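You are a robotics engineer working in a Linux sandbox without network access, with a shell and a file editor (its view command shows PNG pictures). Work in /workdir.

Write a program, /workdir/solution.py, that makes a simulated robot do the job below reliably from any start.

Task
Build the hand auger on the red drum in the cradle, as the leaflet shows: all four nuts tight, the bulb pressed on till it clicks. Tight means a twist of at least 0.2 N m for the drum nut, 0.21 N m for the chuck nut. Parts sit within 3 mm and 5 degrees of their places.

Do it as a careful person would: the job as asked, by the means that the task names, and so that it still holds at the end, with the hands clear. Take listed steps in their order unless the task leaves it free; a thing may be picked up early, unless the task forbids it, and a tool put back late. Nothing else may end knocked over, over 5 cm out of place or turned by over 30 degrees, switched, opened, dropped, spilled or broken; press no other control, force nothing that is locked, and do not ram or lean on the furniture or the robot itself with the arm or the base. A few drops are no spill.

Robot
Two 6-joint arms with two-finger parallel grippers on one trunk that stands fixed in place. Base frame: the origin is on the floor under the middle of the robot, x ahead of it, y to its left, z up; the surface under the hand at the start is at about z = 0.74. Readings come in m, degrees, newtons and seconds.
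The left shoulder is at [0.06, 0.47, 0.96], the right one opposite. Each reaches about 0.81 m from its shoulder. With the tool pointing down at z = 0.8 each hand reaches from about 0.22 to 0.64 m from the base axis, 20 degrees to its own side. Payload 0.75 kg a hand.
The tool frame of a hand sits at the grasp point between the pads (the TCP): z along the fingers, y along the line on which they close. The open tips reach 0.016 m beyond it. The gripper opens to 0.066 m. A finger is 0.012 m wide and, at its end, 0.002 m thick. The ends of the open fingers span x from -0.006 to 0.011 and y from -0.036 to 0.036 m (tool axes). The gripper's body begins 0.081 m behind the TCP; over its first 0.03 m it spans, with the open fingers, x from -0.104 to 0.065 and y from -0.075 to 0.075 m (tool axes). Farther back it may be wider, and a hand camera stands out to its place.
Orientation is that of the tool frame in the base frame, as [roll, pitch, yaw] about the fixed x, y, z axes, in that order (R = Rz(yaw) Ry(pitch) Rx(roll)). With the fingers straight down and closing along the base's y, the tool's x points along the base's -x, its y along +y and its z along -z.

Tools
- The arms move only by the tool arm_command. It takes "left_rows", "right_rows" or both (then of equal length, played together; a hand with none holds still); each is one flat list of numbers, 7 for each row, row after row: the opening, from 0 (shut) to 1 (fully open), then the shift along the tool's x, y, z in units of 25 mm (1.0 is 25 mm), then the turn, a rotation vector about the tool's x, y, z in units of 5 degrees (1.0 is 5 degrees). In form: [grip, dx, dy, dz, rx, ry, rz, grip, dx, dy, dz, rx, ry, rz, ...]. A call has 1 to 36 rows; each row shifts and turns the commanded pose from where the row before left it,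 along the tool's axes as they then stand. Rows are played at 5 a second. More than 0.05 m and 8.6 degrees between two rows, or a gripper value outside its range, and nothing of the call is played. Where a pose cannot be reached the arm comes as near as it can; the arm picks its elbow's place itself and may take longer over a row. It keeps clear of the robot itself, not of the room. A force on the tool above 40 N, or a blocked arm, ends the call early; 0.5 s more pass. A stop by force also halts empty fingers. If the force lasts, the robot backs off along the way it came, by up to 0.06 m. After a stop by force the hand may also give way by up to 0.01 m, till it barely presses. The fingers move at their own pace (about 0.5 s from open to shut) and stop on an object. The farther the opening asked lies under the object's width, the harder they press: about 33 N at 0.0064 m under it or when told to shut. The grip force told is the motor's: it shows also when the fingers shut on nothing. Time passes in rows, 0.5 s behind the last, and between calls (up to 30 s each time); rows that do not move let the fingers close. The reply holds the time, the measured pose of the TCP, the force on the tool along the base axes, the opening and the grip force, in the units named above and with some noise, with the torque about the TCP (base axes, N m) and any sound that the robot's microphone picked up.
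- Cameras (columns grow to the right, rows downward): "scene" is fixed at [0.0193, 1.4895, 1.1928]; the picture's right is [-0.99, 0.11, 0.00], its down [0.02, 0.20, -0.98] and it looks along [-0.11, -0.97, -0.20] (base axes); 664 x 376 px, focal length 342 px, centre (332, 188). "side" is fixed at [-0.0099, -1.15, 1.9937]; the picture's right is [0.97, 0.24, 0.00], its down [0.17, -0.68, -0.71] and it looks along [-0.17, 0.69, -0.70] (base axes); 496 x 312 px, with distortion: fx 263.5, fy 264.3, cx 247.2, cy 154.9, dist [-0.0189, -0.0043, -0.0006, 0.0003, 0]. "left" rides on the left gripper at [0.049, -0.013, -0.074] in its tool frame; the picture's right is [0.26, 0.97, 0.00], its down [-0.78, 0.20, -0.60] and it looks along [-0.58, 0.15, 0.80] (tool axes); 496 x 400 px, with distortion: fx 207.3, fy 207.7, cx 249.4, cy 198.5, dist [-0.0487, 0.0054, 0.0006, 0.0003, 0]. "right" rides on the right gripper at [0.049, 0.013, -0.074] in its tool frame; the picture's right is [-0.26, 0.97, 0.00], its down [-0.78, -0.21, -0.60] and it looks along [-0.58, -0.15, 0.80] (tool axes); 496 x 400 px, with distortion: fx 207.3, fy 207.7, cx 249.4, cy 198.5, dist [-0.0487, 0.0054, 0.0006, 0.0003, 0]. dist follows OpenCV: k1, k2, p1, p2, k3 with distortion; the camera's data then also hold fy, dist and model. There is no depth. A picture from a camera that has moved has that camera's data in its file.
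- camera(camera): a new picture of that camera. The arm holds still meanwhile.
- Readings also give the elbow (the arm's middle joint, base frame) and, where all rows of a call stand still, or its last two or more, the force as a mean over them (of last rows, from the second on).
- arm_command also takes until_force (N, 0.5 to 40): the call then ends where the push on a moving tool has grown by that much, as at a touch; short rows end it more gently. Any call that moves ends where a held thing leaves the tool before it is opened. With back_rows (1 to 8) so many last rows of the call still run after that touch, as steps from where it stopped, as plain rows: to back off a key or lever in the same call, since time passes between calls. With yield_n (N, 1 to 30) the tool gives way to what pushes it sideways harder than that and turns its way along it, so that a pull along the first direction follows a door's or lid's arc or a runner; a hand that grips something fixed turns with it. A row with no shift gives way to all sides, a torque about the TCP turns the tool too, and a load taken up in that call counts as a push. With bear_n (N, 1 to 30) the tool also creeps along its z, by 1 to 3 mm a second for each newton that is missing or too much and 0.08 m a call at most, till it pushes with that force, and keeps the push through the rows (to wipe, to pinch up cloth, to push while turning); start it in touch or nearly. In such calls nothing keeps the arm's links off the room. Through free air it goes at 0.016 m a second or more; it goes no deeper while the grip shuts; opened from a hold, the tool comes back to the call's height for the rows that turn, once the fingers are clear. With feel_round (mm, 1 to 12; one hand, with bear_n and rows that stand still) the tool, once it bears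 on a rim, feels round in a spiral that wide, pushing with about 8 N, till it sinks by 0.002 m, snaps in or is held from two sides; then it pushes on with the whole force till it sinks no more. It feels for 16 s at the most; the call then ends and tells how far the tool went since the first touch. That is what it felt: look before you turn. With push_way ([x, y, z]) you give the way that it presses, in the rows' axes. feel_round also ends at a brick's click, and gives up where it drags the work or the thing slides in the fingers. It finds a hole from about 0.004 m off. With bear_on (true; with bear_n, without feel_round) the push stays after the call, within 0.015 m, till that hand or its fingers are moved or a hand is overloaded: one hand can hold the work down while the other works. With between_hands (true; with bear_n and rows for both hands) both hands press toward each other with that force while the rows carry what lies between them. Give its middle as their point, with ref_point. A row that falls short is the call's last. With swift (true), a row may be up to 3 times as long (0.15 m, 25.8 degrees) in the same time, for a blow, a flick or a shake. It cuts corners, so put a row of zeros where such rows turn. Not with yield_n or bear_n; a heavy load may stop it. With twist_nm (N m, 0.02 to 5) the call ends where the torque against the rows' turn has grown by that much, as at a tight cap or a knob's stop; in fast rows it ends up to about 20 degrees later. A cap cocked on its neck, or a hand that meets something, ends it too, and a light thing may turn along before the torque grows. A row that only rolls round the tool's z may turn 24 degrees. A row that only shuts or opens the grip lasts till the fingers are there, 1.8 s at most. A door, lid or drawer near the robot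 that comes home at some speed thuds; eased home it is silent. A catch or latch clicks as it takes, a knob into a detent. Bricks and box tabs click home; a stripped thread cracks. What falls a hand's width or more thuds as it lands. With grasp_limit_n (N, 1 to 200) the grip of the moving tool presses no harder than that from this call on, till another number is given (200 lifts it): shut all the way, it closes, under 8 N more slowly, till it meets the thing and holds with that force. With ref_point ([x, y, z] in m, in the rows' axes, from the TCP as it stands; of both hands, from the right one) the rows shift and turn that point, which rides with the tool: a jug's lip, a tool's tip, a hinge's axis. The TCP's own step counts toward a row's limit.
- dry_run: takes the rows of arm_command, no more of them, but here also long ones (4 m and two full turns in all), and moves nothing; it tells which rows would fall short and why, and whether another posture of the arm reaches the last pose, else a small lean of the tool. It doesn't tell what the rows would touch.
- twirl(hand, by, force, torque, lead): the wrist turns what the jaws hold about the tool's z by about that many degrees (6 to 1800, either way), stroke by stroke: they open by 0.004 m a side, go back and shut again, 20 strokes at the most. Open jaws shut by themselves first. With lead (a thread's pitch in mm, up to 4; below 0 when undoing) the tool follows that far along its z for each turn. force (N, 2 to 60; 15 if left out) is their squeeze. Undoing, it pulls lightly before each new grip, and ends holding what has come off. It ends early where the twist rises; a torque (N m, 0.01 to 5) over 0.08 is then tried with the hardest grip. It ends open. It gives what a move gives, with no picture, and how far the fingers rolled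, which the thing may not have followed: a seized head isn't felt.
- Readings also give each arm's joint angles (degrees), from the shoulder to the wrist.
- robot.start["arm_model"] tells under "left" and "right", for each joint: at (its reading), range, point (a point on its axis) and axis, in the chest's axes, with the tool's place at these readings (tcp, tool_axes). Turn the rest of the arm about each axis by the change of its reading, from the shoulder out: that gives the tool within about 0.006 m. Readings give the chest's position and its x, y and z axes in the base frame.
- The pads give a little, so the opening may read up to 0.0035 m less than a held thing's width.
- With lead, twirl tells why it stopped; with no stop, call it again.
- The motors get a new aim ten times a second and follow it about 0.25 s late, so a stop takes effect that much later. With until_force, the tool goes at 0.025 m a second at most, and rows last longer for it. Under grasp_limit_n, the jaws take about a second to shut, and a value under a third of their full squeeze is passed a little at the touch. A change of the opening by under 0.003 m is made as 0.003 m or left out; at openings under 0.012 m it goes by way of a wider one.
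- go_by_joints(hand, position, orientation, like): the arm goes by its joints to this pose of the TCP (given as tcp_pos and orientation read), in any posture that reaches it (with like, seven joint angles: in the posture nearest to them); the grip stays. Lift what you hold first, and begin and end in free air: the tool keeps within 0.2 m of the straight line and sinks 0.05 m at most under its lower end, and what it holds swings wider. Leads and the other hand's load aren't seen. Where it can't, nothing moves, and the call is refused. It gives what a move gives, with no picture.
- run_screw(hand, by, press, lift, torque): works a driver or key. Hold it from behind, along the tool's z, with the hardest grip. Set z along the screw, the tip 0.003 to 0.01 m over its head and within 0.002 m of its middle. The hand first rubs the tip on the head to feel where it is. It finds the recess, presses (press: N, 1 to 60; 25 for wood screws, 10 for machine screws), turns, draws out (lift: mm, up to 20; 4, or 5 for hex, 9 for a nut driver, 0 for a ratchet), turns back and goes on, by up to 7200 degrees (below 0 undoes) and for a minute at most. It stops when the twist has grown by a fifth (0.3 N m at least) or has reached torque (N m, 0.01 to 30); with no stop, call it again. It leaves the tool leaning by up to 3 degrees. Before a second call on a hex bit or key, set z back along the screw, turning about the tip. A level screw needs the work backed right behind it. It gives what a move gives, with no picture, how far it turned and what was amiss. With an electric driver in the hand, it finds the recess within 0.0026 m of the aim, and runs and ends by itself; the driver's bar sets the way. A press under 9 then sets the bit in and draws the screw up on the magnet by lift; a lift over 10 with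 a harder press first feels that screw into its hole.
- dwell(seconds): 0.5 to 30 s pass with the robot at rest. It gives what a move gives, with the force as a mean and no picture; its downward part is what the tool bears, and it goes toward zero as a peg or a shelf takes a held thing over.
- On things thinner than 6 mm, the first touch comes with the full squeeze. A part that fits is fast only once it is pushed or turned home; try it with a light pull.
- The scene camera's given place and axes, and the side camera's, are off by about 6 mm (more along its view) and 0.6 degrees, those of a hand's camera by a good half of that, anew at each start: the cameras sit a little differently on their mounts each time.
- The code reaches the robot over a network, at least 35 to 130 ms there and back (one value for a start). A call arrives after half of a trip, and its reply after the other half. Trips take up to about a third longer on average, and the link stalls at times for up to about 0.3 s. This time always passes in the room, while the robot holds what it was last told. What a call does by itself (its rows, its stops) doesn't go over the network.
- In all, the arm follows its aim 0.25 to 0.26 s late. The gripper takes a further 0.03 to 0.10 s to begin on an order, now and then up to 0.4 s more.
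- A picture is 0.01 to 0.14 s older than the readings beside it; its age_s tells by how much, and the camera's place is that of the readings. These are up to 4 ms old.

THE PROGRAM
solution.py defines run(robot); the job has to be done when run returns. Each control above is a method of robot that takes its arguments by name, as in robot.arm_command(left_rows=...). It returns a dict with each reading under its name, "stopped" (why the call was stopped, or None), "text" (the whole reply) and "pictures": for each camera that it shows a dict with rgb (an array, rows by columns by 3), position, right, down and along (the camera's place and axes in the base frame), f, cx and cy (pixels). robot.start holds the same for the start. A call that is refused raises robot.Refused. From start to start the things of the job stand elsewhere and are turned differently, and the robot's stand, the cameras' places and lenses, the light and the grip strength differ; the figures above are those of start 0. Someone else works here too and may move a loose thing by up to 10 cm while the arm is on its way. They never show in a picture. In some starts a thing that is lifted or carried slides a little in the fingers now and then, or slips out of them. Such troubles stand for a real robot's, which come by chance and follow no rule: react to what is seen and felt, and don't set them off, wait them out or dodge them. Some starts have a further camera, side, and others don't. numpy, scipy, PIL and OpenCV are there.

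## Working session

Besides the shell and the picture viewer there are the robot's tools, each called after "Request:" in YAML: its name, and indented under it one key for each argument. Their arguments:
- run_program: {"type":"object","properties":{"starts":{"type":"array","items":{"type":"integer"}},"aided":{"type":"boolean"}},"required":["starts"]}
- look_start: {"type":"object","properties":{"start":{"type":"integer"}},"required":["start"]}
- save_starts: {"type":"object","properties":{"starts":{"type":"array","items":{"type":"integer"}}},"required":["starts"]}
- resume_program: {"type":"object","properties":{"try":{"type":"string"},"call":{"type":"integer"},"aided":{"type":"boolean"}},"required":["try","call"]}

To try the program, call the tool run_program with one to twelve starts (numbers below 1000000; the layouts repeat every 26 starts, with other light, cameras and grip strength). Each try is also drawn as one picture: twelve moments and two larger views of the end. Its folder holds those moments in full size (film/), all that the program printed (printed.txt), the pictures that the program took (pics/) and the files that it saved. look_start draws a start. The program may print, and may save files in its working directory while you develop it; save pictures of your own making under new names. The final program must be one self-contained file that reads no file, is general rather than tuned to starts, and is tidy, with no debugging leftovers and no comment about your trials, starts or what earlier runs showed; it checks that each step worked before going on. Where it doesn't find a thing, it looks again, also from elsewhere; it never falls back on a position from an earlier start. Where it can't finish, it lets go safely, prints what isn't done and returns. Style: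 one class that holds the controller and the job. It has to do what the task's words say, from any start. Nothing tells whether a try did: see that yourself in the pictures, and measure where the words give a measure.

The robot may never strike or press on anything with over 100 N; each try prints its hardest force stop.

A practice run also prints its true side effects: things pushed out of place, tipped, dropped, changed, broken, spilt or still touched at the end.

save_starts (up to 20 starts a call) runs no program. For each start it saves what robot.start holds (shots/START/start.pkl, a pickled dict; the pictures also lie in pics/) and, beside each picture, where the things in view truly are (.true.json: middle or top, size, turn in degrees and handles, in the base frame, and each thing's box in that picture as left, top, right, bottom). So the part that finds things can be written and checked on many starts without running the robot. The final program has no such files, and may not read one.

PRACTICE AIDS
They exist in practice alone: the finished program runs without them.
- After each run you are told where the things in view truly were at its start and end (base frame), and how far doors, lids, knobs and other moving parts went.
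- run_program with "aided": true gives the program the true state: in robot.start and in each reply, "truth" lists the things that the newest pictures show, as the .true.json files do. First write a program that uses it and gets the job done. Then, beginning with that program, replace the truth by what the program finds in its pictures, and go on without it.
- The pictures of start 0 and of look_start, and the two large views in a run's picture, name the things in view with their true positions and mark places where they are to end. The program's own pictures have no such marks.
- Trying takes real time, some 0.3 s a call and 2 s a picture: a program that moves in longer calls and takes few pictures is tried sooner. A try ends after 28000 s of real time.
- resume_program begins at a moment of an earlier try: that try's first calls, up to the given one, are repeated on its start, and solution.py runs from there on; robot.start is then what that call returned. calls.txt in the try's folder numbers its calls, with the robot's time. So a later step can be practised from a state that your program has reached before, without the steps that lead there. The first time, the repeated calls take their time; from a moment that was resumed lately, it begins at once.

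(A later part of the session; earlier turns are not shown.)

```bash
cd /workdir; cat dev/job_2.py
```

```text
    # ------------------------------------------------------------ putting parts on the drum

    def add(self, thing, seat):
        """Counts a part as built in, at a place in the drum's frame."""
        thing.seat, thing.place = seat, self.drum.place @ seat

    def built(self, but):
        """The shape of what has been built, without the coil."""
        return [solid for thing in self.things if thing.seat is not None and thing.kind is not COIL and thing is not but
                for solid in placed(thing.kind.shape, thing.seat)]

    def post_witness(self, arm, target):
        """Brings the other hand's camera to where it sees a point from the side; tells that arm, or None."""
        other, space = self.other(arm), self.space(hand=arm)
        self.set_grip(other, OPENING, 0)
        ahead = heading(self.tool(arm)[:3, 1]) - 90
        for swing in sorted((-30, -15, 0, 15, 30), key=lambda s: abs(wrap(heading(target - other.shoulder) + s - ahead - 90, 180))):
            tool = self.vantage(other, target, swing, 42, 0, np.array([-0.02, 0, 0.085]), space)
            if tool is not None and np.linalg.norm(tool[:3, 3] - target) < 0.2:
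                self.travel(other, tool, alone=False)
                return other
        return None

    def inspect(self, arm, witness=None, part=None):
        """Fits the drum's place as an arm reckons it and the cable's place in the drum.

        With them goes the held part's place in the fingers, or else the seat of a part that has been put on.
        """
        views = [self.look(looker) for looker in (arm, witness) if looker]
        tool, shape, thing, middle = self.tool(arm), self.built(part), arm.held, pose(self.drum.place[:3, 3] + UP * 0.1)
        coil = next((other for other in self.things if other.kind is COIL and other.seat is not None), None)
        fingers = [(FINGERS[k], tool @ pose([0, side * arm.opening / 2, 0])) for k, side in enumerate((1, -1))]

        def layout(x):
            drum, items = nudged(self.drum.place, x), []
            bodies = [(shape, drum)] + ([(CABLE, drum @ pose([*x[6:8], coil.seat[2, 3]]))] if coil else [])
            bodies += [(thing.kind.shape, tool @ self.regrasped(thing, x[8:14]) @ thing.grasp)] if thing else []
            bodies += [(part.kind.shape, drum @ nudged(part.seat, x[8:14]))] if part else []
            for view in views:
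                eye = inverse(view.pose if view.arm is arm else nudged(middle, x[14:]) @ inverse(middle) @ view.pose)
                seen = [(solids, eye @ place) for solids, place in bodies]
                screens = view.screens + [(solids, eye @ place) for solids, place in fingers if view.arm is not arm]
                items += [(view, *body, screens + [other for other in seen if other is not body]) for body in seen]
            return items

        loose = [0.3 * MM, 0.3 * MM, 3 * MM, 0.3, 0.3, 3] if part else [MM, 0.4 * MM, MM, 0.5, 1, 0.5]
        slack = min(CABLE_SLACK.get(other.kind.name, 2 * MM) for other in self.things if other.seat is not None)
        spread = [2 * MM] * 3 + [0.4, 0.4, 2] + [slack] * 2 + loose + [3 * MM] * 3 + [0.5] * 3
        start, found = np.zeros(20), None
        start[6:8] = np.clip(coil.seat[:2, 3], -slack, slack) if coil else 0
        if witness:
            view, solids, place, screens = next(item for item in layout(start) if item[0].arm is witness)
            shift = best_shift(view, contour(view, solids, place, screens, 4), 14)[0]
            start[14:17] = -view.pose[:3, :2] @ shift * place[2, 3] / view.focal[0]
        for yaw in (0, -2.5, 2.5):
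            start[5] = yaw
            result = fit(layout, spread, (7, 5, 3, 2, 1.5, 1.5), start)
            found = result if found is None or result.scores[0] > found.scores[0] else found
            if found.scores[0] > 0.6:
                break
        doubt = {'grip': 4 * np.eye(20)[13], 'chuck': 4 * MM * np.eye(20)[10]}.get(part and part.kind.name)
        if doubt is not None:
            found = max((fit(layout, spread, (4, 3, 2, 1.5), found.x + sign * doubt) for sign in (0, -1, 1)),
                        key=lambda result: result.scores[-1])
        if thing:
            own = [(item, score) for item, score in zip(layout(found.x), found.scores) if item[1] is thing.kind.shape]
            thing.grasp, thing.score = self.regrasped(thing, found.x[8:14]) @ thing.grasp, max(score for _, score in own)
            if thing.score < 0.6:
                self.fit_grasp(arm, [(view, place @ inverse(thing.grasp), screens) for (view, _, place, screens), _ in own])
        if part:
            self.add(part, nudged(part.seat, found.x[8:14] * [0, 0, 1, 0, 0, 1]))
        if coil:
            self.add(coil, pose([*found.x[6:8], coil.seat[2, 3]]))
        found.site = nudged(self.drum.place, found.x)
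        return found

    def on_cable(self, seat):
        """A seat moved sideways onto the cable."""
        coil = next(thing for thing in self.things if thing.kind is COIL)
        return pose([*coil.seat[:2, 3], seat[2, 3]], seat[:3, :3])

    def dock(self, arm, witness, seat, level, depth, cable=False, mouth=0.0, turning=(0.5, 0.5, 0.5)):
        """Lines the held part up above a level where it meets something, and lowers it past that by some depth.

        The seat is its place in the drum's frame, the level a height above that, and the mouth the height on the part that
        meets the other thing. It tells the tool's pose for the part on its seat.
        """
        thing, site, doubts = arm.held, self.drum.place, 0
        for attempt, offset in enumerate(SEARCH):
            if attempt or -self.miss(arm, site @ seat @ inverse(thing.grasp), PAD)[2] > level + 0.012:
                self.line(arm, pose(UP * (level + 0.006)) @ site @ seat @ inverse(thing.grasp), 0.012)
                if self.gauge_grasp(arm) > 0.003:
                    self.line(arm, pose(UP * (level + 0.006)) @ site @ seat @ inverse(thing.grasp), 0.012)
            grasp, site = thing.grasp, self.inspect(arm, witness).site
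            doubts += thing.score < CLEARLY
            if doubts > 1:
                raise Trouble(f'it is not clear how the {thing.kind.name} sits in the fingers')
            if thing.score < CLEARLY or self.slip(thing, grasp, thing.grasp) > 0.004:
                continue
            seat = self.on_cable(seat) if cable else seat
            goal, point = site @ seat @ inverse(thing.grasp), carry(thing.grasp, UP * mouth)
            goal = pose(turn('z', heading(goal[:3, 1]) - 90) @ offset) @ goal
            self.settle(arm, pose(UP * (level + 0.003)) @ goal, point, 0.4 * MM, turning=turning)
            if self.lower(arm, pose(UP * (level - depth)) @ goal, point, 0.005) < min(depth - 0.004, 0.008):
                return goal
        raise Trouble(f'the {thing.kind.name} does not go on')

    def target(self, thing):
        """The goal of a part on the drum; the pistol grip can be turned there later, but hardly from behind a far drum."""
        goal = self.goal(thing, self.drum.place @ thing.step.seat, thing.step.low, thing.step.high)
        if thing.kind is GRIP:
            far = min(np.hypot(*(self.drum.place[:2, 3] - arm.shoulder[:2])) for arm in self.arms) > 0.545
            goal.spin_cost = lambda turned: abs(wrap(turned)) / 35 + (abs(wrap(turned)) > 2.5) + 5 * far * (wrap(turned) > 32)
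        return goal

    def present(self, thing):
        """Fetches a part and holds it above its seat; tells the arm, and the seat turned as the part is."""
        goal = self.target(thing)
        arm = self.fetch(thing, goal)
        return arm, thing.step.seat @ self.bring(arm, goal)

    def seated(self, thing, seat, slack=0.0025):
        """Looks whether a part sits at a seat or within some slack of it; if so it counts as built in."""
        place = thing.place
        for side in (0, 40):
            self.add(thing, seat)
            if self.view_work(thing, side).scores[-1] > CLEARLY and abs(thing.seat[2, 3] - seat[2, 3]) < slack:
                self.add(thing, pose([*thing.seat[:2, 3], seat[2, 3]], thing.seat[:3, :3] if thing.kind is GRIP else seat[:3, :3]))
                return True
        thing.place, thing.seat = place, None
        return False

    def let_be(self, arm, seat, margin=0.008, slack=0.0025):
        """Lets go of the held part on the drum and checks that it has got to its seat."""
        thing, thuds = arm.held, self.thuds
        self.release(arm, self.drum.place @ seat, margin)
        if self.thuds > thuds or not self.seated(thing, seat, slack):
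            thing.place = None
            raise Trouble(f'the {thing.kind.name} does not sit in its place')

    def seat_coil(self, thing):
        arm, seat = self.present(thing)
        tool, foot = self.drum.place @ seat @ inverse(thing.grasp), thing.grasp[:3, 3]
        for attempt in range(5):
            self.line(arm, pose(UP * 0.03) @ tool, 0.008)
            self.gauge_grasp(arm)
            tool = pose(polar(1.5 * MM * (attempt > 1), 120 * attempt)) @ self.drum.place @ seat @ inverse(thing.grasp)
            self.settle(arm, pose(UP * 0.026) @ tool, foot, 0.7 * MM, 2 * MM)
            if self.lower(arm, pose(-UP * 0.004) @ tool, foot, 0.012) < 0.014:
                return self.let_be(arm, seat, 0.025, 0.004)
        raise Trouble('the coil does not go into the drum')

    def seat_cover(self, thing):
        arm, seat = self.present(thing)
        witness = self.post_witness(arm, self.drum.place[:3, 3] + UP * 0.07)
        tool = self.dock(arm, witness, seat, 0.13, 0.055, True, 0.06)
        self.lower(arm, pose(UP * 0.035) @ tool, thing.grasp[:3, 3])
        tool = self.dock(arm, witness, seat, 0.0205, 0.01, turning=(0.5, 0.5, 1.5))
        if self.lower(arm, pose(-UP * 0.004) @ tool, thing.grasp[:3, 3], 0.008) > 0.007:
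            raise Trouble('the cover does not go down onto the drum')
        self.let_be(arm, np.eye(4), 0.012)

    def slide_on(self, thing):
        """Puts a part over the cable and slides it down to its seat."""
        arm, seat = self.present(thing)
        witness = self.post_witness(arm, self.drum.place[:3, 3] + UP * (thing.step.level - 0.015))
        tool = self.dock(arm, witness, seat, thing.step.level - seat[2, 3], 0.009, thing.kind is COLLET)
        body, space = hand_points(arm.side, thing.kind.width + 0.008), self.space()
        heights = np.arange(0, thing.step.low, 0.002)
        low = next((z for z in heights if clearance(space, pose(UP * z) @ tool[None], body) > 2 * MM), thing.step.low)
        self.lower(arm, pose(UP * (low or -0.004)) @ tool, thing.grasp[:3, 3], 0.012)
        self.let_be(arm, pose(UP * 0.006 * (thing.kind is CHUCK)) @ seat, slack=0.004 if thing.kind is CHUCK else 0.003)

    def plan_swing(self, thing):
        """The arm, the poses of its shut fingers and the angle for the next push on the pistol grip's handle."""
        now, space, best = heading(thing.seat[:3, 0]), self.space([thing]), (np.inf,)
        whole = wrap(HANDLE - now)
        sweeps = set(np.clip(whole, [-100, -40], [100, 40]))
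        for back, sweep, radius, arm in product((0.027, 0.048), sweeps, (0.085, 0.105, 0.055), self.arms):
            start, end = np.degrees(np.arcsin(np.array([back, 0.017]) / radius))
            points = [carry(self.drum.place, polar(radius, now + np.sign(sweep) * angle, thing.seat[2, 3] + 0.0385 - 0.17 * radius))
                      for angle in np.linspace(-start, abs(sweep) - end, 3 + int(abs(sweep) / 5))]
            ahead = heading(self.drum.place[:3, 3] - arm.shoulder)
            for swing, tilt in product(range(-80, 81, 20), (10, 25, 40, 55, 70)):
                path = np.array([hand_at(point, TIP, ahead + swing, tilt) for point in points])
                cost = abs(whole - sweep) / 30 + tilt / 50 + 20 * abs(radius - 0.09) + 200 * (back - 0.027)
                if cost < best[0] and misses(carry(inverse(thing.place) @ path[0], hand_points(arm.side, 0)), GRIP.posts):
                    best = min(best, (cost + self.stance(arm, path[None], 0, space)[0], arm, path, sweep), key=lambda way: way[0])
        if best[0] == np.inf:
            raise Trouble('the handle of the pistol grip is out of reach')
        return best[1:]

    def swing_handle(self, thing):
        """Pushes the pistol grip's handle round with the shut fingers till it points as in the leaflet."""
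        for attempt in range(10):
            self.view_work(thing, 0, np.array([0.055, 0, 0.025]), (15, 25, 35, 50))
            if abs(wrap(HANDLE - heading(thing.seat[:3, 0]))) < 2 + 0.2 * attempt:
                return
            arm, path, sweep = self.plan_swing(thing)
            self.set_grip(arm, 0, 0)
            self.travel(arm, pose(UP * 0.025) @ path[0])
            self.line(arm, path[0], 0.01)
            self.settle(arm, path[0], TIP, MM, tries=2)
            self.follow(arm, [self.joints(arm, tool) for tool in path[1:]], 0.008)
            self.line(arm, pose(UP * 0.025 + 0.004 * unit((path[-2] - path[-1])[:3, 3])) @ self.tool(arm), 0.012)
            self.add(thing, thing.seat @ pose(rotation=turn('z', sweep)))
        raise Trouble('the pistol grip does not point as in the leaflet')

    def view_work(self, thing, side, point=np.zeros(3), tilts=(35, 50, 20)):
        """Looks at a point of a part that has been put on, from ahead or else from some degrees to the side, and fits its seat."""
        target, space = carry(thing.place, point), self.space()
        arms = sorted(self.arms, key=lambda arm: np.linalg.norm(arm.shoulder - target) + 0.1 * arm.parked)
        for swings, arm, tilt in product(((side, -side, 20, -20), (0, 45, -45, 70, -70)), arms, tilts):
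            tool = first_of(self.vantage(arm, target, swing, tilt, 0, np.array([-0.02, 0, 0.1]), space) for swing in swings)
            if tool is not None:
                self.set_grip(arm, OPENING, 0)
                self.travel(arm, tool)
                return self.inspect(arm, part=thing)
        raise Trouble(f'the {thing.kind.name} cannot be looked at')

    def bear(self, arm, tool, point, forces, give):
        """Pushes down at a pose with growing forces till something snaps; tells whether it did, or None if the tool slid off."""
        q, snapped = self.joints(arm, tool), False
        for force in forces:
            self.drive(arm, [(q, -UP * (force - 2)), (q, -UP * force)], 2)
            miss = self.miss(arm, tool, point)
            snapped = any(sound in self.reply['text'] for sound in ('snap', 'click'))
            if snapped or np.linalg.norm(miss[:3]) > give:
                snapped = snapped or None
                break
        self.drive(arm, [(arm.q, -UP * force * share) for share in (0.6, 0.3, 0)])
        return snapped

    def set_bulb(self, thing):
        """Sets the bulb on the cable's end, and tries with a light push that it is borne there."""
        arm, seat = self.present(thing)
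        witness = self.post_witness(arm, self.drum.place[:3, 3] + UP * (CABLE_TOP - 0.02))
        for _ in range(3):
            tool = self.dock(arm, witness, seat, CABLE_TOP - seat[2, 3], 0.006, True)
            if self.bear(arm, pose(UP * 0.0025) @ tool, thing.grasp[:3, 3], (3, 5), 0.008) is not None:
                return self.let_be(arm, self.on_cable(pose(UP * 0.0025) @ seat), slack=0.006)
            self.line(arm, pose(UP * 0.022) @ tool, 0.008)
            self.gauge_grasp(arm)
        raise Trouble('the bulb does not go onto the cable')

    def press_bulb(self, thing):
        """Pushes on the bulb's top with the shut fingertips till it clicks."""
        if thing.seat is None:
            self.set_bulb(thing)
        top, best = UP * BULB.shape[0].outline[-1, 1], (np.inf,)
        for arm, swing, tilt in product(self.arms, (0, -25, 25), (15, 25, 35, 45, 55)):
            azimuth = heading(thing.place[:3, 3] - arm.shoulder) + swing
            path = np.array([hand_at(carry(thing.place, top) + UP * rise, TIP, azimuth, tilt) for rise in (0, 0.03)])
            cost = self.stance(arm, path[None], 0, self.space([thing]))[0] + tilt / 40 + abs(swing) / 50
            best = min(best, (cost, arm, azimuth, tilt), key=lambda way: way[0])
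        if best[0] == np.inf:
            raise Trouble('the bulb is out of reach')
        _, arm, azimuth, tilt = best
        for _ in range(3):
            self.set_grip(arm, 0.03, 0)
            self.travel(arm, hand_at(carry(thing.place, top) + UP * 0.012, TIP, azimuth, tilt))
            site = self.inspect(arm, self.post_witness(arm, thing.place[:3, 3]), thing).site
            tool = hand_at(carry(site @ thing.seat, top), TIP, azimuth, tilt)
            self.set_grip(arm, 0, 0)
            self.settle(arm, pose(UP * 0.004) @ tool, TIP, 0.7 * MM)
            snapped = self.bear(arm, tool, TIP, range(4, 31, 3), 0.006)
            self.line(arm, pose(UP * 0.025) @ tool, 0.01)
            if snapped:
                return self.add(thing, self.on_cable(thing.step.seat))
            if not self.seated(thing, thing.seat, 0.006):
                thing.place = None
                break
        raise Trouble('the bulb does not click on')
```

```bash
cd /workdir; cat dev/job_3.py dev/job_5.py
```

```text
    # ------------------------------------------------------------ turning nuts

    def start_nut(self, thing):
        """Sets a drum nut on its stud, where it slides down to the start of its thread, and runs it down."""
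        if thing.seat is None:
            arm, seat = self.present(thing)
            self.dock(arm, None, seat, 0.015, 0.012)
            self.let_be(arm, pose(UP * 0.0055) @ thing.step.seat, 0.006, 0.003)
        self.roll_nut(thing)

    def plan_roll(self, thing):
        """The arm, and the facing, lean and side of a finger's flank, that best roll a drum nut along its rim."""
        top = carry(self.drum.place, [*thing.seat[:2, 3], STUD_TOP])
        outward, best = heading(top - self.drum.place[:3, 3]), (np.inf,)
        ways = list(product(outward + np.arange(-60, 61, 5), np.outer((-1, 1), (30, 35, 40, 44, 48, 52, 56)).ravel(), (1, -1)))
        paths = np.array([[flank_at(top + polar(NUT.width / 2, facing) + polar(along, facing - 90), facing, lean, side)
                           for along in flank_span(lean)] for facing, lean, side in ways])
        for arm in self.arms:
            costs = self.stance(arm, paths, 0, self.space([thing]), push=3)
            costs += [3 * abs(np.cos(np.radians(facing - heading(top - arm.shoulder)))) + abs(abs(lean) - 48) / 20
                      for facing, lean, _ in ways]
            best = min(best, (costs.min(), arm, *ways[costs.argmin()]), key=lambda way: way[0])
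        if best[0] == np.inf:
            raise Trouble('a drum nut is out of reach')
        return best[1:]

    def roll_nut(self, thing):
        """Runs a drum nut down its stud by stroking its rim with the flank of the shut fingers."""
        arm, facing, lean, side = self.plan_roll(thing)
        first, last = flank_span(lean)
        site, push, inset = self.drum.place, -polar(5.5, facing), 0.2 * (last - first)

        def tool(along, gap, rise=0.0):
            top = carry(site, [*thing.seat[:2, 3], STUD_TOP + rise])
            return flank_at(top + polar(NUT.width / 2 + gap, facing) + polar(along, facing - 90), facing, lean, side)

        def stroke(start, end):
            steps = [(start, 0.005, 0.0), (start, -0.002, push / 2)] + [(along, -0.002, push) for along in np.linspace(start, end, 4)]
            steps += [(end, 0.003, 0.0), (end, 0.005, 0.0), ((start + end) / 2, 0.005, 0.0)]
            return [(self.joints(arm, tool(along, gap)), force) for along, gap, force in steps]

        self.park(self.other(arm))
        self.set_grip(arm, 0, 0)
        rounds = [0.0] * int(np.clip(thing.seat[2, 3] - NUT_SEAT - 0.0007, 0, 0.0043) / 0.00085) + [inset] * int(0.34 / (last - first - inset))
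        for _ in range(3):
            self.travel(arm, tool(last, 0.008, 0.025))
            site = self.inspect(arm, part=thing).site
            self.line(arm, tool(last, 0.007), 0.01)
            self.settle(arm, tool(last, 0.005), FLANK * [1, side, 1], MM, tries=2)
            while rounds and self.drive(arm, 3 * (steps := stroke(first + rounds[0], last - rounds[0]))):
                self.rebase(arm, steps[-1][0], 0.3)
                rounds.pop(0)
            self.line(arm, tool(first, 0.01, 0.025), 0.012)
            if not rounds:
                return self.add(thing, pose([*thing.seat[:2, 3], NUT_SEAT]))
        raise Trouble('a drum nut does not run down')

    def plan_pinch(self, thing, middle, shortest, longest, tips):
        """The cost, arm, tilt, lean and azimuths of the best clockwise stroke of the fingers about an upright axis.

        It shuns strokes that would wedge a tilted finger in between a drum nut and the cover.
        """
        best, space, small = Bag(cost=np.inf), self.space([thing]), thing.kind is NUT
        for lean, arm, tilt in product((0, -21, 21, -29, 29) if small else (0,), self.arms, (0, 8, 16, 25, 32, 39, 45, 50)):
            if best.cost < abs(lean) / 10:
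                break
            azimuths = heading(middle - arm.shoulder) + np.arange(150, -151, -3)
            tools = np.array([pinch_at(middle, azimuth, tilt, lean) if small else hand_at(middle, PAD, azimuth, tilt)
                              for azimuth in azimuths])
            costs = self.stance(arm, np.stack([tools, pose(UP * 0.03) @ tools], 1), thing.kind.width + 0.005, space, tips)
            costs += small * (abs(wrap(azimuths - heading(middle - self.drum.place[:3, 3]) - 90)) < 45) * tilt / 6
            for count in range(shortest // 3 + 1, longest // 3 + 2):
                worst = np.lib.stride_tricks.sliding_window_view(costs, count).max(1)
                cost = worst.min() + tilt / 30 + abs(lean) / 28 + 4 * np.log(longest / (3 * count - 3))
                if cost < best.cost:
                    best = Bag(cost=cost, arm=arm, tilt=tilt, lean=lean, azimuths=azimuths[worst.argmin():][:count])
        return best

    def twist(self, arm):
        """The clockwise twist on what the fingers hold, from the last joint's torque."""
        along = self.tool(arm)[:3, 2]
        return (self.reply[arm.name + '_ft_torque'] @ along + 0.07) / along[2]

    def stroke(self, arm, path, push, rows):
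        """Turns the hand along some joint readings; tells the twist felt after each few rows."""
        twists = np.full(-(-len(path) // rows), -np.inf)
        for k in range(len(twists)):
            if not self.drive(arm, [(q, push) for q in path[k * rows:][:rows]]):
                break
            twists[k] = self.twist(arm)
        return twists

    def wrench(self, arm, thing, path, push, rows, idle, ample=0.36):
        """Grips a nut and turns it, till the twist is ample or the fingers lose it.

        It tells the twists beyond the idle ones, and by how much the fingers were farther apart at the end than the nut is wide.
        """
        self.set_grip(arm, 0, 3)
        twists = []
        while len(twists) < len(idle) and max(twists, default=0) < ample and arm.opening > thing.kind.width - 0.003:
            twist = self.stroke(arm, path[len(twists) * rows:][:rows], push, rows)[0] - idle[len(twists)]
            twists.append(twist if arm.opening > thing.kind.width - 0.003 else 0.0)
        excess = arm.opening - thing.kind.width
        self.set_grip(arm, thing.kind.width + 0.008)
        return twists or [0.0], excess

    def tighten_nut(self, thing, wary):
        """Tightens a drum nut with the fingertips; where the cover is in their way, they slide down it to the nut.

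        Leaning fingers creep on the nut, so they take more strokes. Too deep they catch the lug, too high they slip off;
        both show in their opening, and such a stroke does not count. If wary, it stops where it does not see the nut.
        It tells whether the nut has borne the twist that is asked for.
        """
        top = carry(self.drum.place, [*thing.seat[:2, 3], STUD_TOP])
        deep, shallow = self.plan_pinch(thing, top - UP * 0.008, 9, 27, MM), self.plan_pinch(thing, top - UP * 0.0025, 9, 27, -MM)
        way, depth, push = (shallow, 0.005, -3 * UP) if shallow.cost + 1.5 < deep.cost else (deep, 0.007, 0.0)
        if way.cost == np.inf:
            raise Trouble('a drum nut is out of reach')
        arm, azimuths = way.arm, np.linspace(way.azimuths[0], way.azimuths[-1], len(way.azimuths) // 2 + 2)
        leaning = way is deep and way.lean != 0
        depth -= leaning * 0.003 * (way.lean / 29) ** 2
        clear, (sweep, ample) = 0.033 * abs(np.sin(np.radians(way.lean))), (220, 0.5) if way.lean else (100, 0.36)
        least = min(int(sweep / (azimuths[0] - azimuths[-1])), 10) + (way.tilt > 20)

        def tool(azimuth, rise):
            return pinch_at(top + UP * rise, azimuth, way.tilt, way.lean)

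        def path(rise):
            return [self.joints(arm, tool(azimuth, rise)) for azimuth in azimuths[1:]]

        self.park(self.other(arm))
        self.set_grip(arm, NUT.width + 0.008, 0)
        self.travel(arm, tool(azimuths[0], clear + 0.012))
        peaks, idle = [], self.stroke(arm, path(clear + 0.012), 0.0, 1)
        for count in range(least + 3 + 2 * leaning):
            if len(peaks) >= least and sorted(peaks)[-3] >= 0.25 or count == min(least, 7) and max(peaks, default=0) < 0.15:
                break
            self.line(arm, tool(azimuths[0], clear + 0.007), 0.01)
            found = self.inspect(arm, part=thing)
            self.add(thing, pose([*thing.seat[:2, 3], NUT_SEAT]))
            if wary and found.scores[-1] < 0.4:
                break
            top = carry(found.site, [*thing.seat[:2, 3], STUD_TOP])
            self.settle(arm, tool(azimuths[0], clear + 0.003), TIP, 0.7 * MM, tries=3)
            self.drive(arm, [(self.joints(arm, tool(azimuths[0], rise)), push) for rise in (clear / 2 - MM, -depth, -depth)])
            if leaning:
                self.settle(arm, tool(azimuths[0], -depth), TIP, MM, 0.8 * MM, 2)
            twists, excess = self.wrench(arm, thing, path(-depth), push, 1, idle, ample)
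            self.lift(arm, clear + depth + 0.008, 0.008)
            astray = leaning * (int(excess < -0.002) - int(excess > 0.4 * MM))
            peaks += [] if astray else [max(twists)]
            depth += 1.2 * MM * astray
        self.lift(arm, 0.02)
        return sum(peak > 0.2 for peak in peaks) > 1

    def fasten_nut(self, thing):
        """Tightens a drum nut; one that is still loose is run down further, and one that has come off is fetched again."""
        for attempt in range(3):
            if thing.seat is not None and self.tighten_nut(thing, attempt == 0):
                return
            if thing.seat is not None and not self.seated(thing, thing.seat, 0.012):
                thing.place = None
            self.start_nut(thing)
        raise Trouble('a drum nut does not get tight')

    def screw_chuck(self, thing):
        """Screws the chuck nut down, stroke by stroke, till it is tight; the twist counts once the turns match its height."""
        middle = self.drum.place[:3, 3] + UP * (SHOULDER + 0.02)
        way = self.plan_pinch(thing, middle, 30, 180, 2 * MM)
        if way.cost == np.inf:
            raise Trouble('the chuck nut is out of reach')
        arm, tilt, azimuths, rows = way.arm, way.tilt, way.azimuths[::2], 3
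        self.park(self.other(arm))
        self.set_grip(arm, CHUCK.width + 0.012, 0)
        self.travel(arm, hand_at(middle + UP * 0.03, PAD, azimuths[0], tilt))
        self.line(arm, hand_at(middle, PAD, azimuths[0], tilt), 0.012)
        middle = carry(self.inspect(arm, part=thing).site, UP * (SHOULDER + 0.02))
        path = [self.joints(arm, hand_at(middle, PAD, azimuth, tilt)) for azimuth in azimuths]
        due, wanted, hard, idle = 360 * (thing.seat[2, 3] - SHOULDER - 0.5 * MM) / CHUCK_PITCH, 3 + (tilt > 30), 0, None
        while hard < wanted and due > -2000:
            self.settle(arm, self.tool(arm, path[0]), PAD, MM, tries=2)
            if idle is None:
                idle, done = self.stroke(arm, path[1:], 0.0, rows), len(path)
            else:
                twists = self.wrench(arm, thing, path[1:], -1.5 * UP, rows, idle)[0]
                done = rows * len(twists)
                due -= 6 * done
                hard = hard + 1 if np.percentile(twists, 70) > (0.17 if due < 0 else 0.28) else 0
            self.follow(arm, path[:done][::-1])
        self.lift(arm, 0.03)
        if hard < wanted or not self.seated(thing, thing.step.seat):
            self.add(thing, pose(UP * 0.003) @ thing.step.seat)
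            raise Trouble('the chuck nut does not get tight')

    # ------------------------------------------------------------ the whole job

    def prepare(self):
        """Gauges the cameras and the arms, and finds the drum and the parts."""
        for arm in self.arms:
            self.gauge_camera(arm)
        views = []
        for shift in (0, 0.08, -0.05):
            if self.drum.place is None:
                views += self.sweep(shift)
                self.find_drum(views)
        if self.drum.place is None:
            raise Trouble('the drum is not to be seen')
        arms = sorted(self.arms, key=lambda arm: np.linalg.norm(arm.shoulder - self.drum.place[:3, 3]))
        for ways, wanted in zip(GAUGING, (self.parts[:2], self.parts)):
            for arm in arms:
                self.gauge_arm(arm, ways)
            self.survey(wanted, views)

    def recover(self):
        """Takes the hands up and off the work, and stands on the table what one of them holds."""
        for arm in sorted(self.arms, key=lambda arm: bool(arm.held)):
            if arm.held:
                place = self.tool(arm) @ arm.held.grasp
                if np.hypot(*(place - self.drum.place)[:2, 3]) < 0.1:
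                    step = arm.held.step
                    self.lift(arm, max(RIM + step.seat[2, 3] + step.high - place[2, 3], 0))
                self.put_back(arm)
            elif not arm.parked:
                self.set_grip(arm, arm.opening + 0.006)
                self.lift(arm, 0.03)
            self.park(arm)

    def persist(self, action, *things):
        """Does a step; after trouble, it recovers and tries the step again."""
        for left in (2, 1, 0):
            try:
                return action(*things)
            except self.mishaps:
                if not left:
                    raise
            try:
                self.recover()
            except self.mishaps:
                self.recover()

    def steps(self):
        coil, cover, *nuts, ring, grip, collet, chuck, bulb = self.parts
        return [('find the parts', self.prepare), ('move hemmed-in parts', self.gather), ('lay the coil in', self.seat_coil, coil),
                ('move hemmed-in parts', self.gather), ('put the cover on', self.seat_cover, cover),
                *[(f'run drum nut {k + 1} down', self.start_nut, nut) for k, nut in enumerate(nuts)],
                *[(f'tighten drum nut {k + 1}', self.fasten_nut, nut) for k, nut in enumerate(nuts)],
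                ('put the thrust ring on', self.slide_on, ring), ('put the pistol grip on', self.slide_on, grip),
                ('point the pistol grip as in the leaflet', self.swing_handle, grip),
                ('put the collet on', self.slide_on, collet), ('put the chuck nut on', self.slide_on, chuck),
                ('tighten the chuck nut', self.screw_chuck, chuck), ('press the bulb on', self.press_bulb, bulb),
                ('check how the pistol grip points', self.swing_handle, grip)]

    def run(self):
        steps = self.steps()
        try:
            while steps:
                self.persist(*steps[0][1:])
                steps.pop(0)
            print('The auger is built.')
        except self.mishaps as trouble:
            print(f'Stopped: {trouble}. Not done:', '; '.join(step[0] for step in steps))
        for _ in range(2):
            try:
                return self.recover()
            except self.mishaps as trouble:
                print(f'The hands are not clear yet: {trouble}.')


def run(robot):
    Job(robot).run()
```

```bash
cd /workdir; cat dev/job_4.py; cat tmp/lg.py tmp/bv.py tmp/f.sh; python3 tmp/lg.py 056_start164 496 506 | cut -c1-260
```

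```text
    # ------------------------------------------------------------ finding things

    def sweep(self, shift):
        """Pictures of the whole table from well above everything."""
        views, space = [], self.space()
        for arm in self.arms:
            for x, y, tilt in ((0.5, 0.34, 15), (0.49, 0.11, 18), (0.4, 0.09, 0), (0.28, 0.09, 0), (0.28, 0.34, 0), (0.4, 0.34, 0)):
                tools = np.array([pose([x - back, (y + shift) * arm.side, z], attitude(0, tilt))
                                  for z in (1.0, 1.03, 1.06) for back in (0, 0.02, 0.04)])
                costs = strain(backward(arm, pose(-arm.offsets[6:9]) @ tools) - arm.offsets[:6])
                fit_for_use = (costs < 2) & (self.room(arm, tools, hand_points(arm.side, OPENING), space) > 0.025)
                if fit_for_use.any():
                    views.append(self.look_from(arm, tools[fit_for_use.argmax()]))
        return views

    def peek(self):
        """Pictures from both sides of what lies behind the drum."""
        target, space, views = np.r_[self.drum.place[:2, 3] + [0.09, 0], TABLE], self.space(), []
        for arm, azimuths in product(self.arms, ((100, 90, 80), (70, 60))):
            ahead = heading(target - arm.shoulder)
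            tool = first_of(self.vantage(arm, target, -azimuth * arm.side - ahead, tilt, 0, np.array([-0.02, 0, 0.13]), space)
                            for azimuth, tilt in product(azimuths, (10, 25, 40)))
            if tool is not None:
                views.append(self.look_from(arm, tool))
        return views

    def find_drum(self, views):
        """Tells the drum from the other red things, and takes the views that show it as its first sightings."""
        best = 0.55, None
        for view in views:
            label(view)
        for place in candidates(views, DRUM, False, True)[:3]:
            for view in best_views(DRUM, place, views)[:2]:
                found = sight(view, DRUM.shape, inverse(view.pose) @ place, 40, range(-60, 60, 6))
                if found.score > best[0] and abs((view.pose @ found.place)[2, 3] - RIM) < 0.03:
                    best = found.score, view.pose @ found.place
        if best[1] is not None:
            self.drum.place = pose([*best[1][:2, 3], RIM], turn('z', wrap(heading(best[1][:3, 0]), 120)))
            for view in views:
                if likeness(view, DRUM, self.drum.place)[1] > 0.6:
                    self.sight_drum(view, 40, range(-12, 13, 4))

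    def spot(self, kind, views, allowed):
        """The best rated place of a part of some kind, standing or lying; those far off or tried in vain count for less."""
        best = Bag(rating=0.0, place=np.eye(4))
        for toppled in (False, True) if kind.posts[0, 2] < 0.02 else (False,):
            for place in candidates(views, kind, toppled, allowed)[:3 if toppled or kind is COVER else 6]:
                for raised in np.unique(self.boards[np.linalg.norm(SPOTS[..., :2] - place[:2, 3], axis=2) < 0.012]):
                    found = weigh(kind, pose(UP * (BOARD - TABLE) * raised) @ place, views)
                    found.rating -= max(apart(place, self.drum.place)[0] - 0.43, 0)
                    found.rating -= 0.12 * any(name == kind.name and apart(place, decoy)[0] < 0.015 for name, decoy in self.decoys)
                    best = max(best, found, key=lambda option: option.rating)
        return best

    def locate(self, views):
        """Finds the table, the loose parts and the clutter in some views, and rates how sure it is of each part."""
        for view in views:
            view.pose = self.eye(view.arm, view.q)
            label(view)
        self.table, self.boards = table_top(votes(views, TABLE + 0.004))
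        fixed, loose = [thing for thing in self.things if thing.seat is not None], [part for part in self.parts if part.seat is None]
        allowed = self.table & (stamp(bare_space(), posts_of(DRUM, self.drum.place))[..., 2] > 0) & (abs(SPOTS[..., 1]) < 0.6)
        for view, thing in product(views, fixed):
            blank(view, thing.kind, thing.place)
        for thing in sorted(loose, key=lambda part: -part.kind.bulk):
            found = self.spot(thing.kind, views, allowed)
            thing.place, thing.rating = found.place if found.rating > 0.4 else None, found.rating
            for view in views if thing.place is not None else ():
                blank(view, thing.kind, thing.place)
        taken = stamp(bare_space(), np.vstack([posts_of(thing.kind, thing.place) for thing in self.things]))[..., :8].min(2) < 0.006
        self.clutter = clutter_of(views, self.table & ~taken, self.boards & ~taken)

    def survey(self, wanted, views=()):
        """Looks over the table, again from elsewhere as long as one of some parts is in doubt."""
        views = list(views) or self.sweep(0)
        for shift in (0.08, -0.05, None):
            self.locate(views)
            if shift is None or all(thing.rating >= 0.54 for thing in wanted):
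                return
            views += self.sweep(shift) + (self.peek() if shift > 0 else [])

    def close_views(self, thing):
        """Pictures of a loose part from close by, along clear lines of sight; more of the collet, which looks alike from all sides."""
        height, space, views = thing.kind.posts[:, 4].max(), self.space(), []
        middle = carry(thing.place, thing.kind.posts[:, :3].mean(0) * [1, 1, 0] + UP * 0.3 * height)
        spot, others = np.array([-0.02, 0, 0.05 + thing.kind.bulk + 0.25 * height + 0.02]), self.space([thing])
        for arm in sorted(self.arms, key=lambda arm: np.linalg.norm(arm.shoulder - middle)):
            for swing, tilt in ((-30, 25), (30, 25), (0, 10), (-30, 45), (30, 45), (0, -15), (-65, 35), (65, 35), (0, 55)):
                tool = self.vantage(arm, middle, swing, tilt, 0, spot, space)
                if tool is not None and gaps(others, np.linspace(carry(tool, arm.mount[:3, 3]), middle, 20)[:-2]).min() > MM:
                    views.append(self.look_from(arm, tool))
                    label(views[-1])
                if len(views) == (4 if thing.kind is COLLET else 2):
                    return views
        return views

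    def distrust(self, thing):
        self.decoys.append((thing.kind.name, thing.place))
        thing.place = None

    def find(self, thing):
        """Fits the places of a loose part and its neighbours from close by; if it is gone, the table is surveyed anew."""
        for _ in range(3):
            if thing.place is None:
                self.survey([thing])
            if thing.place is None:
                break
            views = self.close_views(thing)
            for other in (other for other in self.things if other is not thing):
                if other.seat is None and apart(other.place, thing.place)[0] < 0.08 + other.kind.bulk:
                    found = weigh(other.kind, other.place, views)
                    other.place = found.place if found.rating > 0.55 else other.place
                for view in views:
                    blank(view, other.kind, other.place)
            near = np.linalg.norm(SPOTS[..., :2] - thing.place[:2, 3], axis=2) < (0.13 if thing.kind is GRIP else 0.02 + thing.kind.bulk)
            options = [weigh(thing.kind, thing.place, views), self.spot(thing.kind, views, near)]
            if thing.kind is COLLET and upright(options[1].place) and options[1].rating < 0.8:
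                options.append(weigh(COLLET, pose(options[1].place[:3, 3]) @ rests(COLLET, True)[0], views))
            found = max(options, key=lambda option: option.rating)
            thing.rating = found.rating
            if thing.rating > thing.kind.least:
                thing.place = found.place
                return
            self.distrust(thing)
        raise Trouble(f'the {thing.kind.name} is not to be seen')
import pickle, sys
L=pickle.load(open(f'/workdir/runs/{sys.argv[1]}/log.pkl','rb'))
for e in L:
    if int(sys.argv[2])<=e['n']<=int(sys.argv[3]):
        r=e['r']; kw=e['kw']
        if e['name']=='camera': print(e['n'],'camera',kw['camera']); continue
        a='right' if 'right_rows' in kw else 'left'
        print(e['n'],a[0],len(kw[a+'_rows'])//7,*[r.get(a+k) for k in ('_tcp_pos','_orientation','_force','_ft_torque','_opening','_joint angles')],(r['stopped'] or '')[:20])
exec(open('/workdir/tmp/rp.py').read())
V={v.n:v for v in load_views(sys.argv[1])}; sc=float(sys.argv[2])
ns=[n for n in V if int(sys.argv[3])<=n<=int(sys.argv[4])] if len(sys.argv)==5 else map(int,sys.argv[3:])
sheet([believed(V[n],sc) for n in ns],"/workdir/tmp/v.png",int(3/sc+.01))
#!/bin/sh
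# f.sh RUN FROM TO
sed -n "/===== $2/,/MARK ${3:-$2}/p" /workdir/runs/$1/out.txt | sed -E 's/^\[([0-9]+) ([0-9]+)s [0-9]+ [0-9]+\]/\1 \2s/; s/ +/ /g; s/\[ /[/g; s/cable \[[^]]*\] //; s/np.float64//g' | grep -v "^ *File\|^ *~\|^ *\^" | cut -c1-${4:-200}
496 l 3 [0.559, 0.1029, 0.8277] [-160.5, 0.5, -166.5] [-16.3, 9.2, 2.5] [-0.07, -0.33, 0.02] 0.0248 [32.1, 54.0, 0.0, 49.8, 14.9, 62.5, 40.1] 
497 l 2 [0.5598, 0.1028, 0.8276] [-160.3, 0.4, -170.8] [-19.3, 11.0, 0.5] [-0.07, -0.19, 0.2] 0.0248 [31.7, 55.3, 0.0, 47.5, 16.1, 64.7, 35.4] 
498 l 1 [0.5609, 0.1027, 0.8279] [-160.5, 0.3, -175.7] [-19.5, 9.8, 0.6] [-0.01, -0.24, 0.24] 0.0245 [31.3, 57.3, 0.0, 43.5, 16.8, 68.3, 30.7] 
499 l 1 [0.5613, 0.1024, 0.8278] [-160.6, 0.0, 179.8] [-21.3, 10.8, 1.2] [-0.19, -0.11, 0.31] 0.0245 [31.0, 59.4, 0.0, 39.3, 17.5, 71.9, 26.6] 
500 l 1 [0.5622, 0.1023, 0.8278] [-160.4, -0.2, 175.5] [-20.7, 9.8, 1.0] [-0.08, -0.16, 0.38] 0.0243 [30.7, 61.8, 0.0, 34.6, 18.2, 75.6, 22.9] 
501 l 1 [0.5635, 0.1015, 0.8275] [-160.5, 0.2, 170.8] [-20.1, 10.2, 0.8] [0.04, -0.18, 0.33] 0.0245 [30.5, 64.6, 0.0, 29.0, 18.4, 79.5, 18.9] 
502 l 2 [0.5633, 0.1016, 0.8273] [-160.4, 0.4, 169.6] [-1.1, 0.3, 3.2] [0.06, -0.09, 0.01] 0.0333 [30.4, 64.8, 0.0, 28.7, 18.6, 79.7, 17.6] 
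503 l 8 [0.5638, 0.1018, 0.8488] [-160.5, 0.2, 169.7] [9.7, -5.4, 2.3] [0.13, 0.22, -0.11] 0.0333 [30.4, 65.4, 0.0, 23.3, 18.3, 84.4, 19.4] 
504 l 4 [0.5668, 0.0994, 0.895] [-159.6, 2.4, 169.6] [-6.3, 3.2, 0.3] [-0.23, -0.17, 0.02] 0.0333 [30.4, 65.7, 0.0, 14.2, 18.3, 90.6, 21.3] 
```

```bash
cd /workdir; python3 tmp/nuts.py 056_start161 056_start169 056_start170 056_start172 056_start174 056_start177 056_start180 056_start164 2>&1 | cut -c1-220 | tail -40; grep -il crack runs/056_*/*.txt
```

```text
056 161 0 G25 deep  left 0 [33. 6.] lean 0 z 814 D -8 -25 n 3 med 0.26 max 0.38 open 23.8 23.8 23.8
056 161 1 G25 deep  left 25 [-65. -92.] lean 0 z 814 D -12 -28 n 4 med 0.22 max 0.44 open 23.8 23.8 23.8 23.8
056 161 2 G25 deep  right 25 [75. 48.] lean 0 z 814 D -6 -31 n 4 med 0.24 max 0.35 open 23.8 23.8 23.8 23.8
056 169 0 G34 deep  left 16 [ -7. -34.] lean -29 z 814 D -6 -59 n 10 med 0.32 max 0.53 open 23.8 6.4 23.3 22.7 23.8 23.9 23.6 24.1 24.2 24.0
056 169 1 G34 deep  left 25 [-61. -88.] lean 0 z 814 D -17 -33 n 4 med 0.23 max 0.34 open 23.4 23.5 23.5 23.5
056 169 2 G34 deep  right 25 [65. 38.] lean 0 z 814 D -9 -32 n 4 med 0.27 max 0.35 open 23.6 23.5 23.5 23.5
056 170 0 G24 deep  left 16 [ -9. -36.] lean -29 z 814 D -1 -41 n 9 med 0.29 max 0.41 open 24.3 23.0 24.3 24.3 23.8 23.9 23.9 23.9 23.9
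056 170 1 G24 deep  left 25 [-50. -77.] lean 0 z 814 D -13 -27 n 4 med 0.21 max 0.33 open 23.9 23.9 23.9 23.9
056 170 2 G24 deep  left 0 [ -87. -114.] lean 0 z 814 D -9 -25 n 3 med 0.17 max 0.33 open 23.8 23.6 23.6
056 172 0 G25 push  left 45 [-46. -64.] lean -21 z 814 D -7 -31 n 11 med 0.51 max 0.67 open 24.8 24.8 24.8 25.0 24.5 24.7 24.8 24.5 24.7 24.5 24.7
056 172 1 G25 deep  left 25 [-39. -66.] lean 0 z 814 D -9 -30 n 5 med 0.22 max 0.35 open 23.8 23.8 23.8 19.4 23.8
056 172 2 G25 deep  right 25 [65. 38.] lean 0 z 814 D -6 -31 n 4 med 0.25 max 0.30 open 23.9 23.9 23.9 23.8
056 174 0 G29 deep  left 0 [ 3. -24.] lean -21 z 814 D -7 -36 n 10 med 0.27 max 0.45 open 33.0 24.4 24.4 24.2 24.2 24.2 24.4 24.2 24.2 24.2
056 174 1 G29 deep  left 25 [-61. -88.] lean 0 z 814 D -8 -23 n 4 med 0.14 max 0.31 open 23.7 23.5 23.4 23.4
056 174 2 G29 deep  left 0 [ -86. -113.] lean 0 z 814 D -7 -25 n 3 med 0.21 max 0.32 open 23.7 23.7 23.7
056 177 0 G27 push  left 45 [-47. -62.] lean -21 z 814 D -9 -36 n 11 med 0.46 max 0.61 open 24.4 24.6 24.4 24.6 24.6 24.6 24.6 24.6 24.6 24.6 24.6
056 177 1 G27 deep  left 25 [-37. -64.] lean 0 z 814 D -8 -29 n 4 med 0.22 max 0.36 open 23.5 23.5 23.5 23.5
056 177 2 G27 deep  right 25 [68. 41.] lean 0 z 814 D -10 -32 n 4 med 0.22 max 0.33 open 23.7 23.5 23.5 23.5
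056 180 0 G31 deep  right 16 [22. 4.] lean 29 z 814 D -16 -43 n 15 med 0.27 max 0.66 open 33.0 23.8 8.5 27.5 24.0 24.0 24.0 24.0 24.3 24.0 26.2 26.2 26.0 23.8 27.2
056 180 1 G31 deep  left 25 [-38. -65.] lean 0 z 814 D -8 -35 n 4 med 0.23 max 0.31 open 23.0 23.5 23.2 23.2
056 180 2 G31 deep  right 25 [79. 52.] lean 0 z 814 D -12 -34 n 4 med 0.24 max 0.34 open 23.8 23.8 23.8 23.5
056 164 0 G27 deep  left 0 [ 14. -10.] lean -21 z 814 D -8 -32 n 9 med 0.26 max 0.36 open 24.5 24.5 24.3 24.3 24.3 24.3 24.5 24.5 24.5
```

```bash
cd /workdir; sh tmp/f.sh 056_start166 02 02 190 | head -70
```

```text
124 290s ===== 02seat_coil coil
129 306s find coil moved [-2. 0. 4.] 0.6 e[-7. 8. -1.]
129 306s plan coil [542. 89. 739.] left cost 10.04 hold 0 tilt 71 az -15 direct
131 312s confirm True [-0.4 0.4 0.1] [0.75] e[-7. 8. -1.]
133 314s confirm True [1.5 -0.8 -0.9] [0.43 0.9 ] e[-6. 8. -2.]
138 320s grasp 0.4 0.86 open 0.0056 33.3 lean [-1.2 1.1] e[-6. 8. -0.]
140 326s grasp 0.2 0.89 open 0.0056 33.1 lean [-0.3 0. ] e[-3. 8. 1.]
140 326s bring az -29 q [-63. 39. 62. 69. 30. -82.] turned -15
142 327s grasp 0.1 0.87 open 0.0056 33.0 lean [0.4 -0. ] e[-3. 8. 0.]
147 334s lower [-0.5 -0.3 -0.5] -> [-3.1 2.2 -17.6] foot z -5.4 F [-1.6, 4.3, 2.8]
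149 336s grasp 0.1 0.95 open 0.0056 33.0 lean [0.7 -0.9] e[-2. 8. 2.]
156 345s lower [-1. 0.1 0.6] -> [-0.6 3. -19. ] foot z -4.1 F [2.2, -5.9, -1.9]
158 346s grasp 0.1 0.93 open 0.0056 32.6 lean [0.6 -0.4] e[-2. 8. 2.]
162 352s lower [0.2 0.4 -0.7] -> [-1.7 1.2 -21. ] foot z -2.0 F [3.3, -6.4, -3.0]
164 354s grasp 0.1 0.93 open 0.0056 33.1 lean [0.5 -0.2] e[-2. 8. 1.]
167 358s lower [-0.5 -0.4 -0.4] -> [-2.6 1.2 -28. ] foot z 4.9 F [4.9, -11.1, -4.9]
169 359s grasp 0.1 0.96 open 0.0056 33.3 lean [-0.1 0.1] e[-3. 8. 0.]
173 365s lower [0.5 -0.3 -0.6] -> [-0.3 1.2 -17.6] foot z -5.4 F [4.9, -10.6, -4.7]
173 365s TROUBLE the coil does not go into the drum ['seat_coil']
173 365s recover ['coil', None]
 [174] stopped: stopped in row 7 (left hand): the arm was blocked; the commanded pose is now the measured one
 [175] stopped: stopped in row 8 (left hand): the force on the tool passed its limit at 40 N (the readings are from 
 [176] stopped: stopped in row 7 (left hand): the force on the tool passed its limit at 40 N (the readings are from 
 [177] stopped: stopped in row 10 (left hand): the force on the tool passed its limit at 40 N (the readings are from
 [178] stopped: stopped in row 11 (left hand): the force on the tool passed its limit at 40 N (the readings are from
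 [179] stopped: stopped in row 11 (left hand): the force on the tool passed its limit at 40 N (the readings are from
 [180] stopped: stopped in row 6 (left hand): the force on the tool passed its limit at 40 N (the readings are from 
 [181] stopped: stopped in row 7 (left hand): the force on the tool passed its limit at 40 N (the readings are from 
 [182] stopped: stopped in row 8 (left hand): the force on the tool passed its limit at 40 N (the readings are from 
 [183] stopped: stopped in row 7 (left hand): the force on the tool passed its limit at 40 N (the readings are from 
 [184] stopped: stopped in row 8 (left hand): the force on the tool passed its limit at 40 N (the readings are from 
 [185] stopped: stopped in row 11 (left hand): the force on the tool passed its limit at 40 N (the readings are from
 [186] stopped: stopped in row 6 (left hand): the force on the tool passed its limit at 40 N (the readings are from 
186 394s recover the arm does not get where it should ['coil', None]
 [187] stopped: stopped in row 8 (left hand): the force on the tool passed its limit at 40 N (the readings are from 
 [188] stopped: stopped in row 7 (left hand): the force on the tool passed its limit at 40 N (the readings are from 
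 [189] stopped: stopped in row 9 (left hand): the force on the tool passed its limit at 40 N (the readings are from 
 [190] stopped: stopped in row 9 (left hand): the force on the tool passed its limit at 40 N (the readings are from 
 [191] stopped: stopped in row 9 (left hand): the force on the tool passed its limit at 40 N (the readings are from 
 [192] stopped: stopped in row 10 (left hand): the force on the tool passed its limit at 40 N (the readings are from
196 417s lower [0.5 -0.3 -0.6] -> [-2.3 0.9 -30. ] foot z -44.0 F [-1.7, 0.2, 4.7]
197 419s lower [0.5 -0.3 -0.6] -> [-1.9 0.8 -30.1] foot z -43.6 F [4.2, -5.1, 6.1]
198 421s lower [0.5 -0.3 -0.6] -> [-2.4 1.1 -30.2] foot z -43.9 F [2.4, -2.6, 5.3]
206 438s find coil moved [44. -21. 1.] 0.6 e[-8. 10. -1.]
206 438s plan coil [587. 67. 739.] left cost 14.1 hold 0 tilt 70 az -15 direct
208 446s confirm True [-0.1 -0.7 0.8] [0.81] e[-8. 9. -0.]
210 448s confirm True [1.9 -0.9 -0.8] [0.22 0.93] e[-6. 8. -1.]
 [213] stopped: stopped in row 7 (left hand): the arm was blocked; the commanded pose is now the measured one
214 453s grasp 0.8 0.97 open 0.0056 32.9 lean [1.6 -0.5] e[-7. 8. 1.]
 [215] stopped: stopped in row 8 (left hand): the arm was blocked; the commanded pose is now the measured one
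 [216] stopped: stopped in row 11 (left hand): the arm was blocked; the commanded pose is now the measured one
 [217] stopped: stopped in row 13 (left hand): the arm was blocked; the commanded pose is now the measured one
219 468s grasp 0.3 0.9 open 0.0053 33.4 lean [-0.6 0.2] e[-6. 10. 3.] tilt4
219 468s bring az -30 q [-63. 40. 62. 70. 30. -82.] turned -15
221 470s grasp 0.2 0.89 open 0.0053 33.0 lean [-0.9 0.5] e[-7. 10. 5.] tilt4
227 477s lower [-0.6 0. -0.9] -> [-2.5 2.1 -18.6] foot z -4.4 F [0.8, -0.7, 3.2]
229 479s grasp 0.1 0.95 open 0.0056 32.7 lean [0.6 -0.7] e[-7. 10. 3.]
235 486s lower [0.6 -1.9 4.4] -> [-2.6 1.9 -20.6] foot z -2.4 F [4.1, -9.9, -4.3]
237 487s grasp 0.1 0.92 open 0.0056 32.8 lean [0.4 -0.2] e[-6. 9. 3.]
242 494s lower [-0.2 -0.2 0.2] -> [-1.6 0.3 -24.4] foot z 1.4 F [4.7, -11.2, -5.7]
244 495s grasp 0.2 0.93 open 0.0056 32.9 lean [0.1 0.2] e[-6. 10. 2.]
248 501s lower [-0.4 -0.3 -1.3] -> [-1.1 0.9 -24.6] foot z 1.6 F [3.7, -10.1, -3.7]
250 503s grasp 0.1 0.93 open 0.0056 32.9 lean [0.3 0. ] e[-6. 10. 3.]
 [251] stopped: stopped in row 2 (left hand): the force on the tool passed its limit at 40 N (the readings are from 
257 512s lower [-1.1 0.2 -0.9] -> [-2.3 1.2 -18.6] foot z -4.4 F [-1.7, 3.9, 0.9]
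257 512s TROUBLE the coil does not go into the drum ['seat_coil']
257 512s recover ['coil', None]
 [259] stopped: stopped in row 5 (left hand): the arm was blocked; the commanded pose is now the measured one
 [260] stopped: stopped in row 9 (left hand): the force on the tool passed its limit at 40 N (the readings are from 
 [261] stopped: stopped in row 9 (left hand): the force on the tool passed its limit at 40 N (the readings are from 
```

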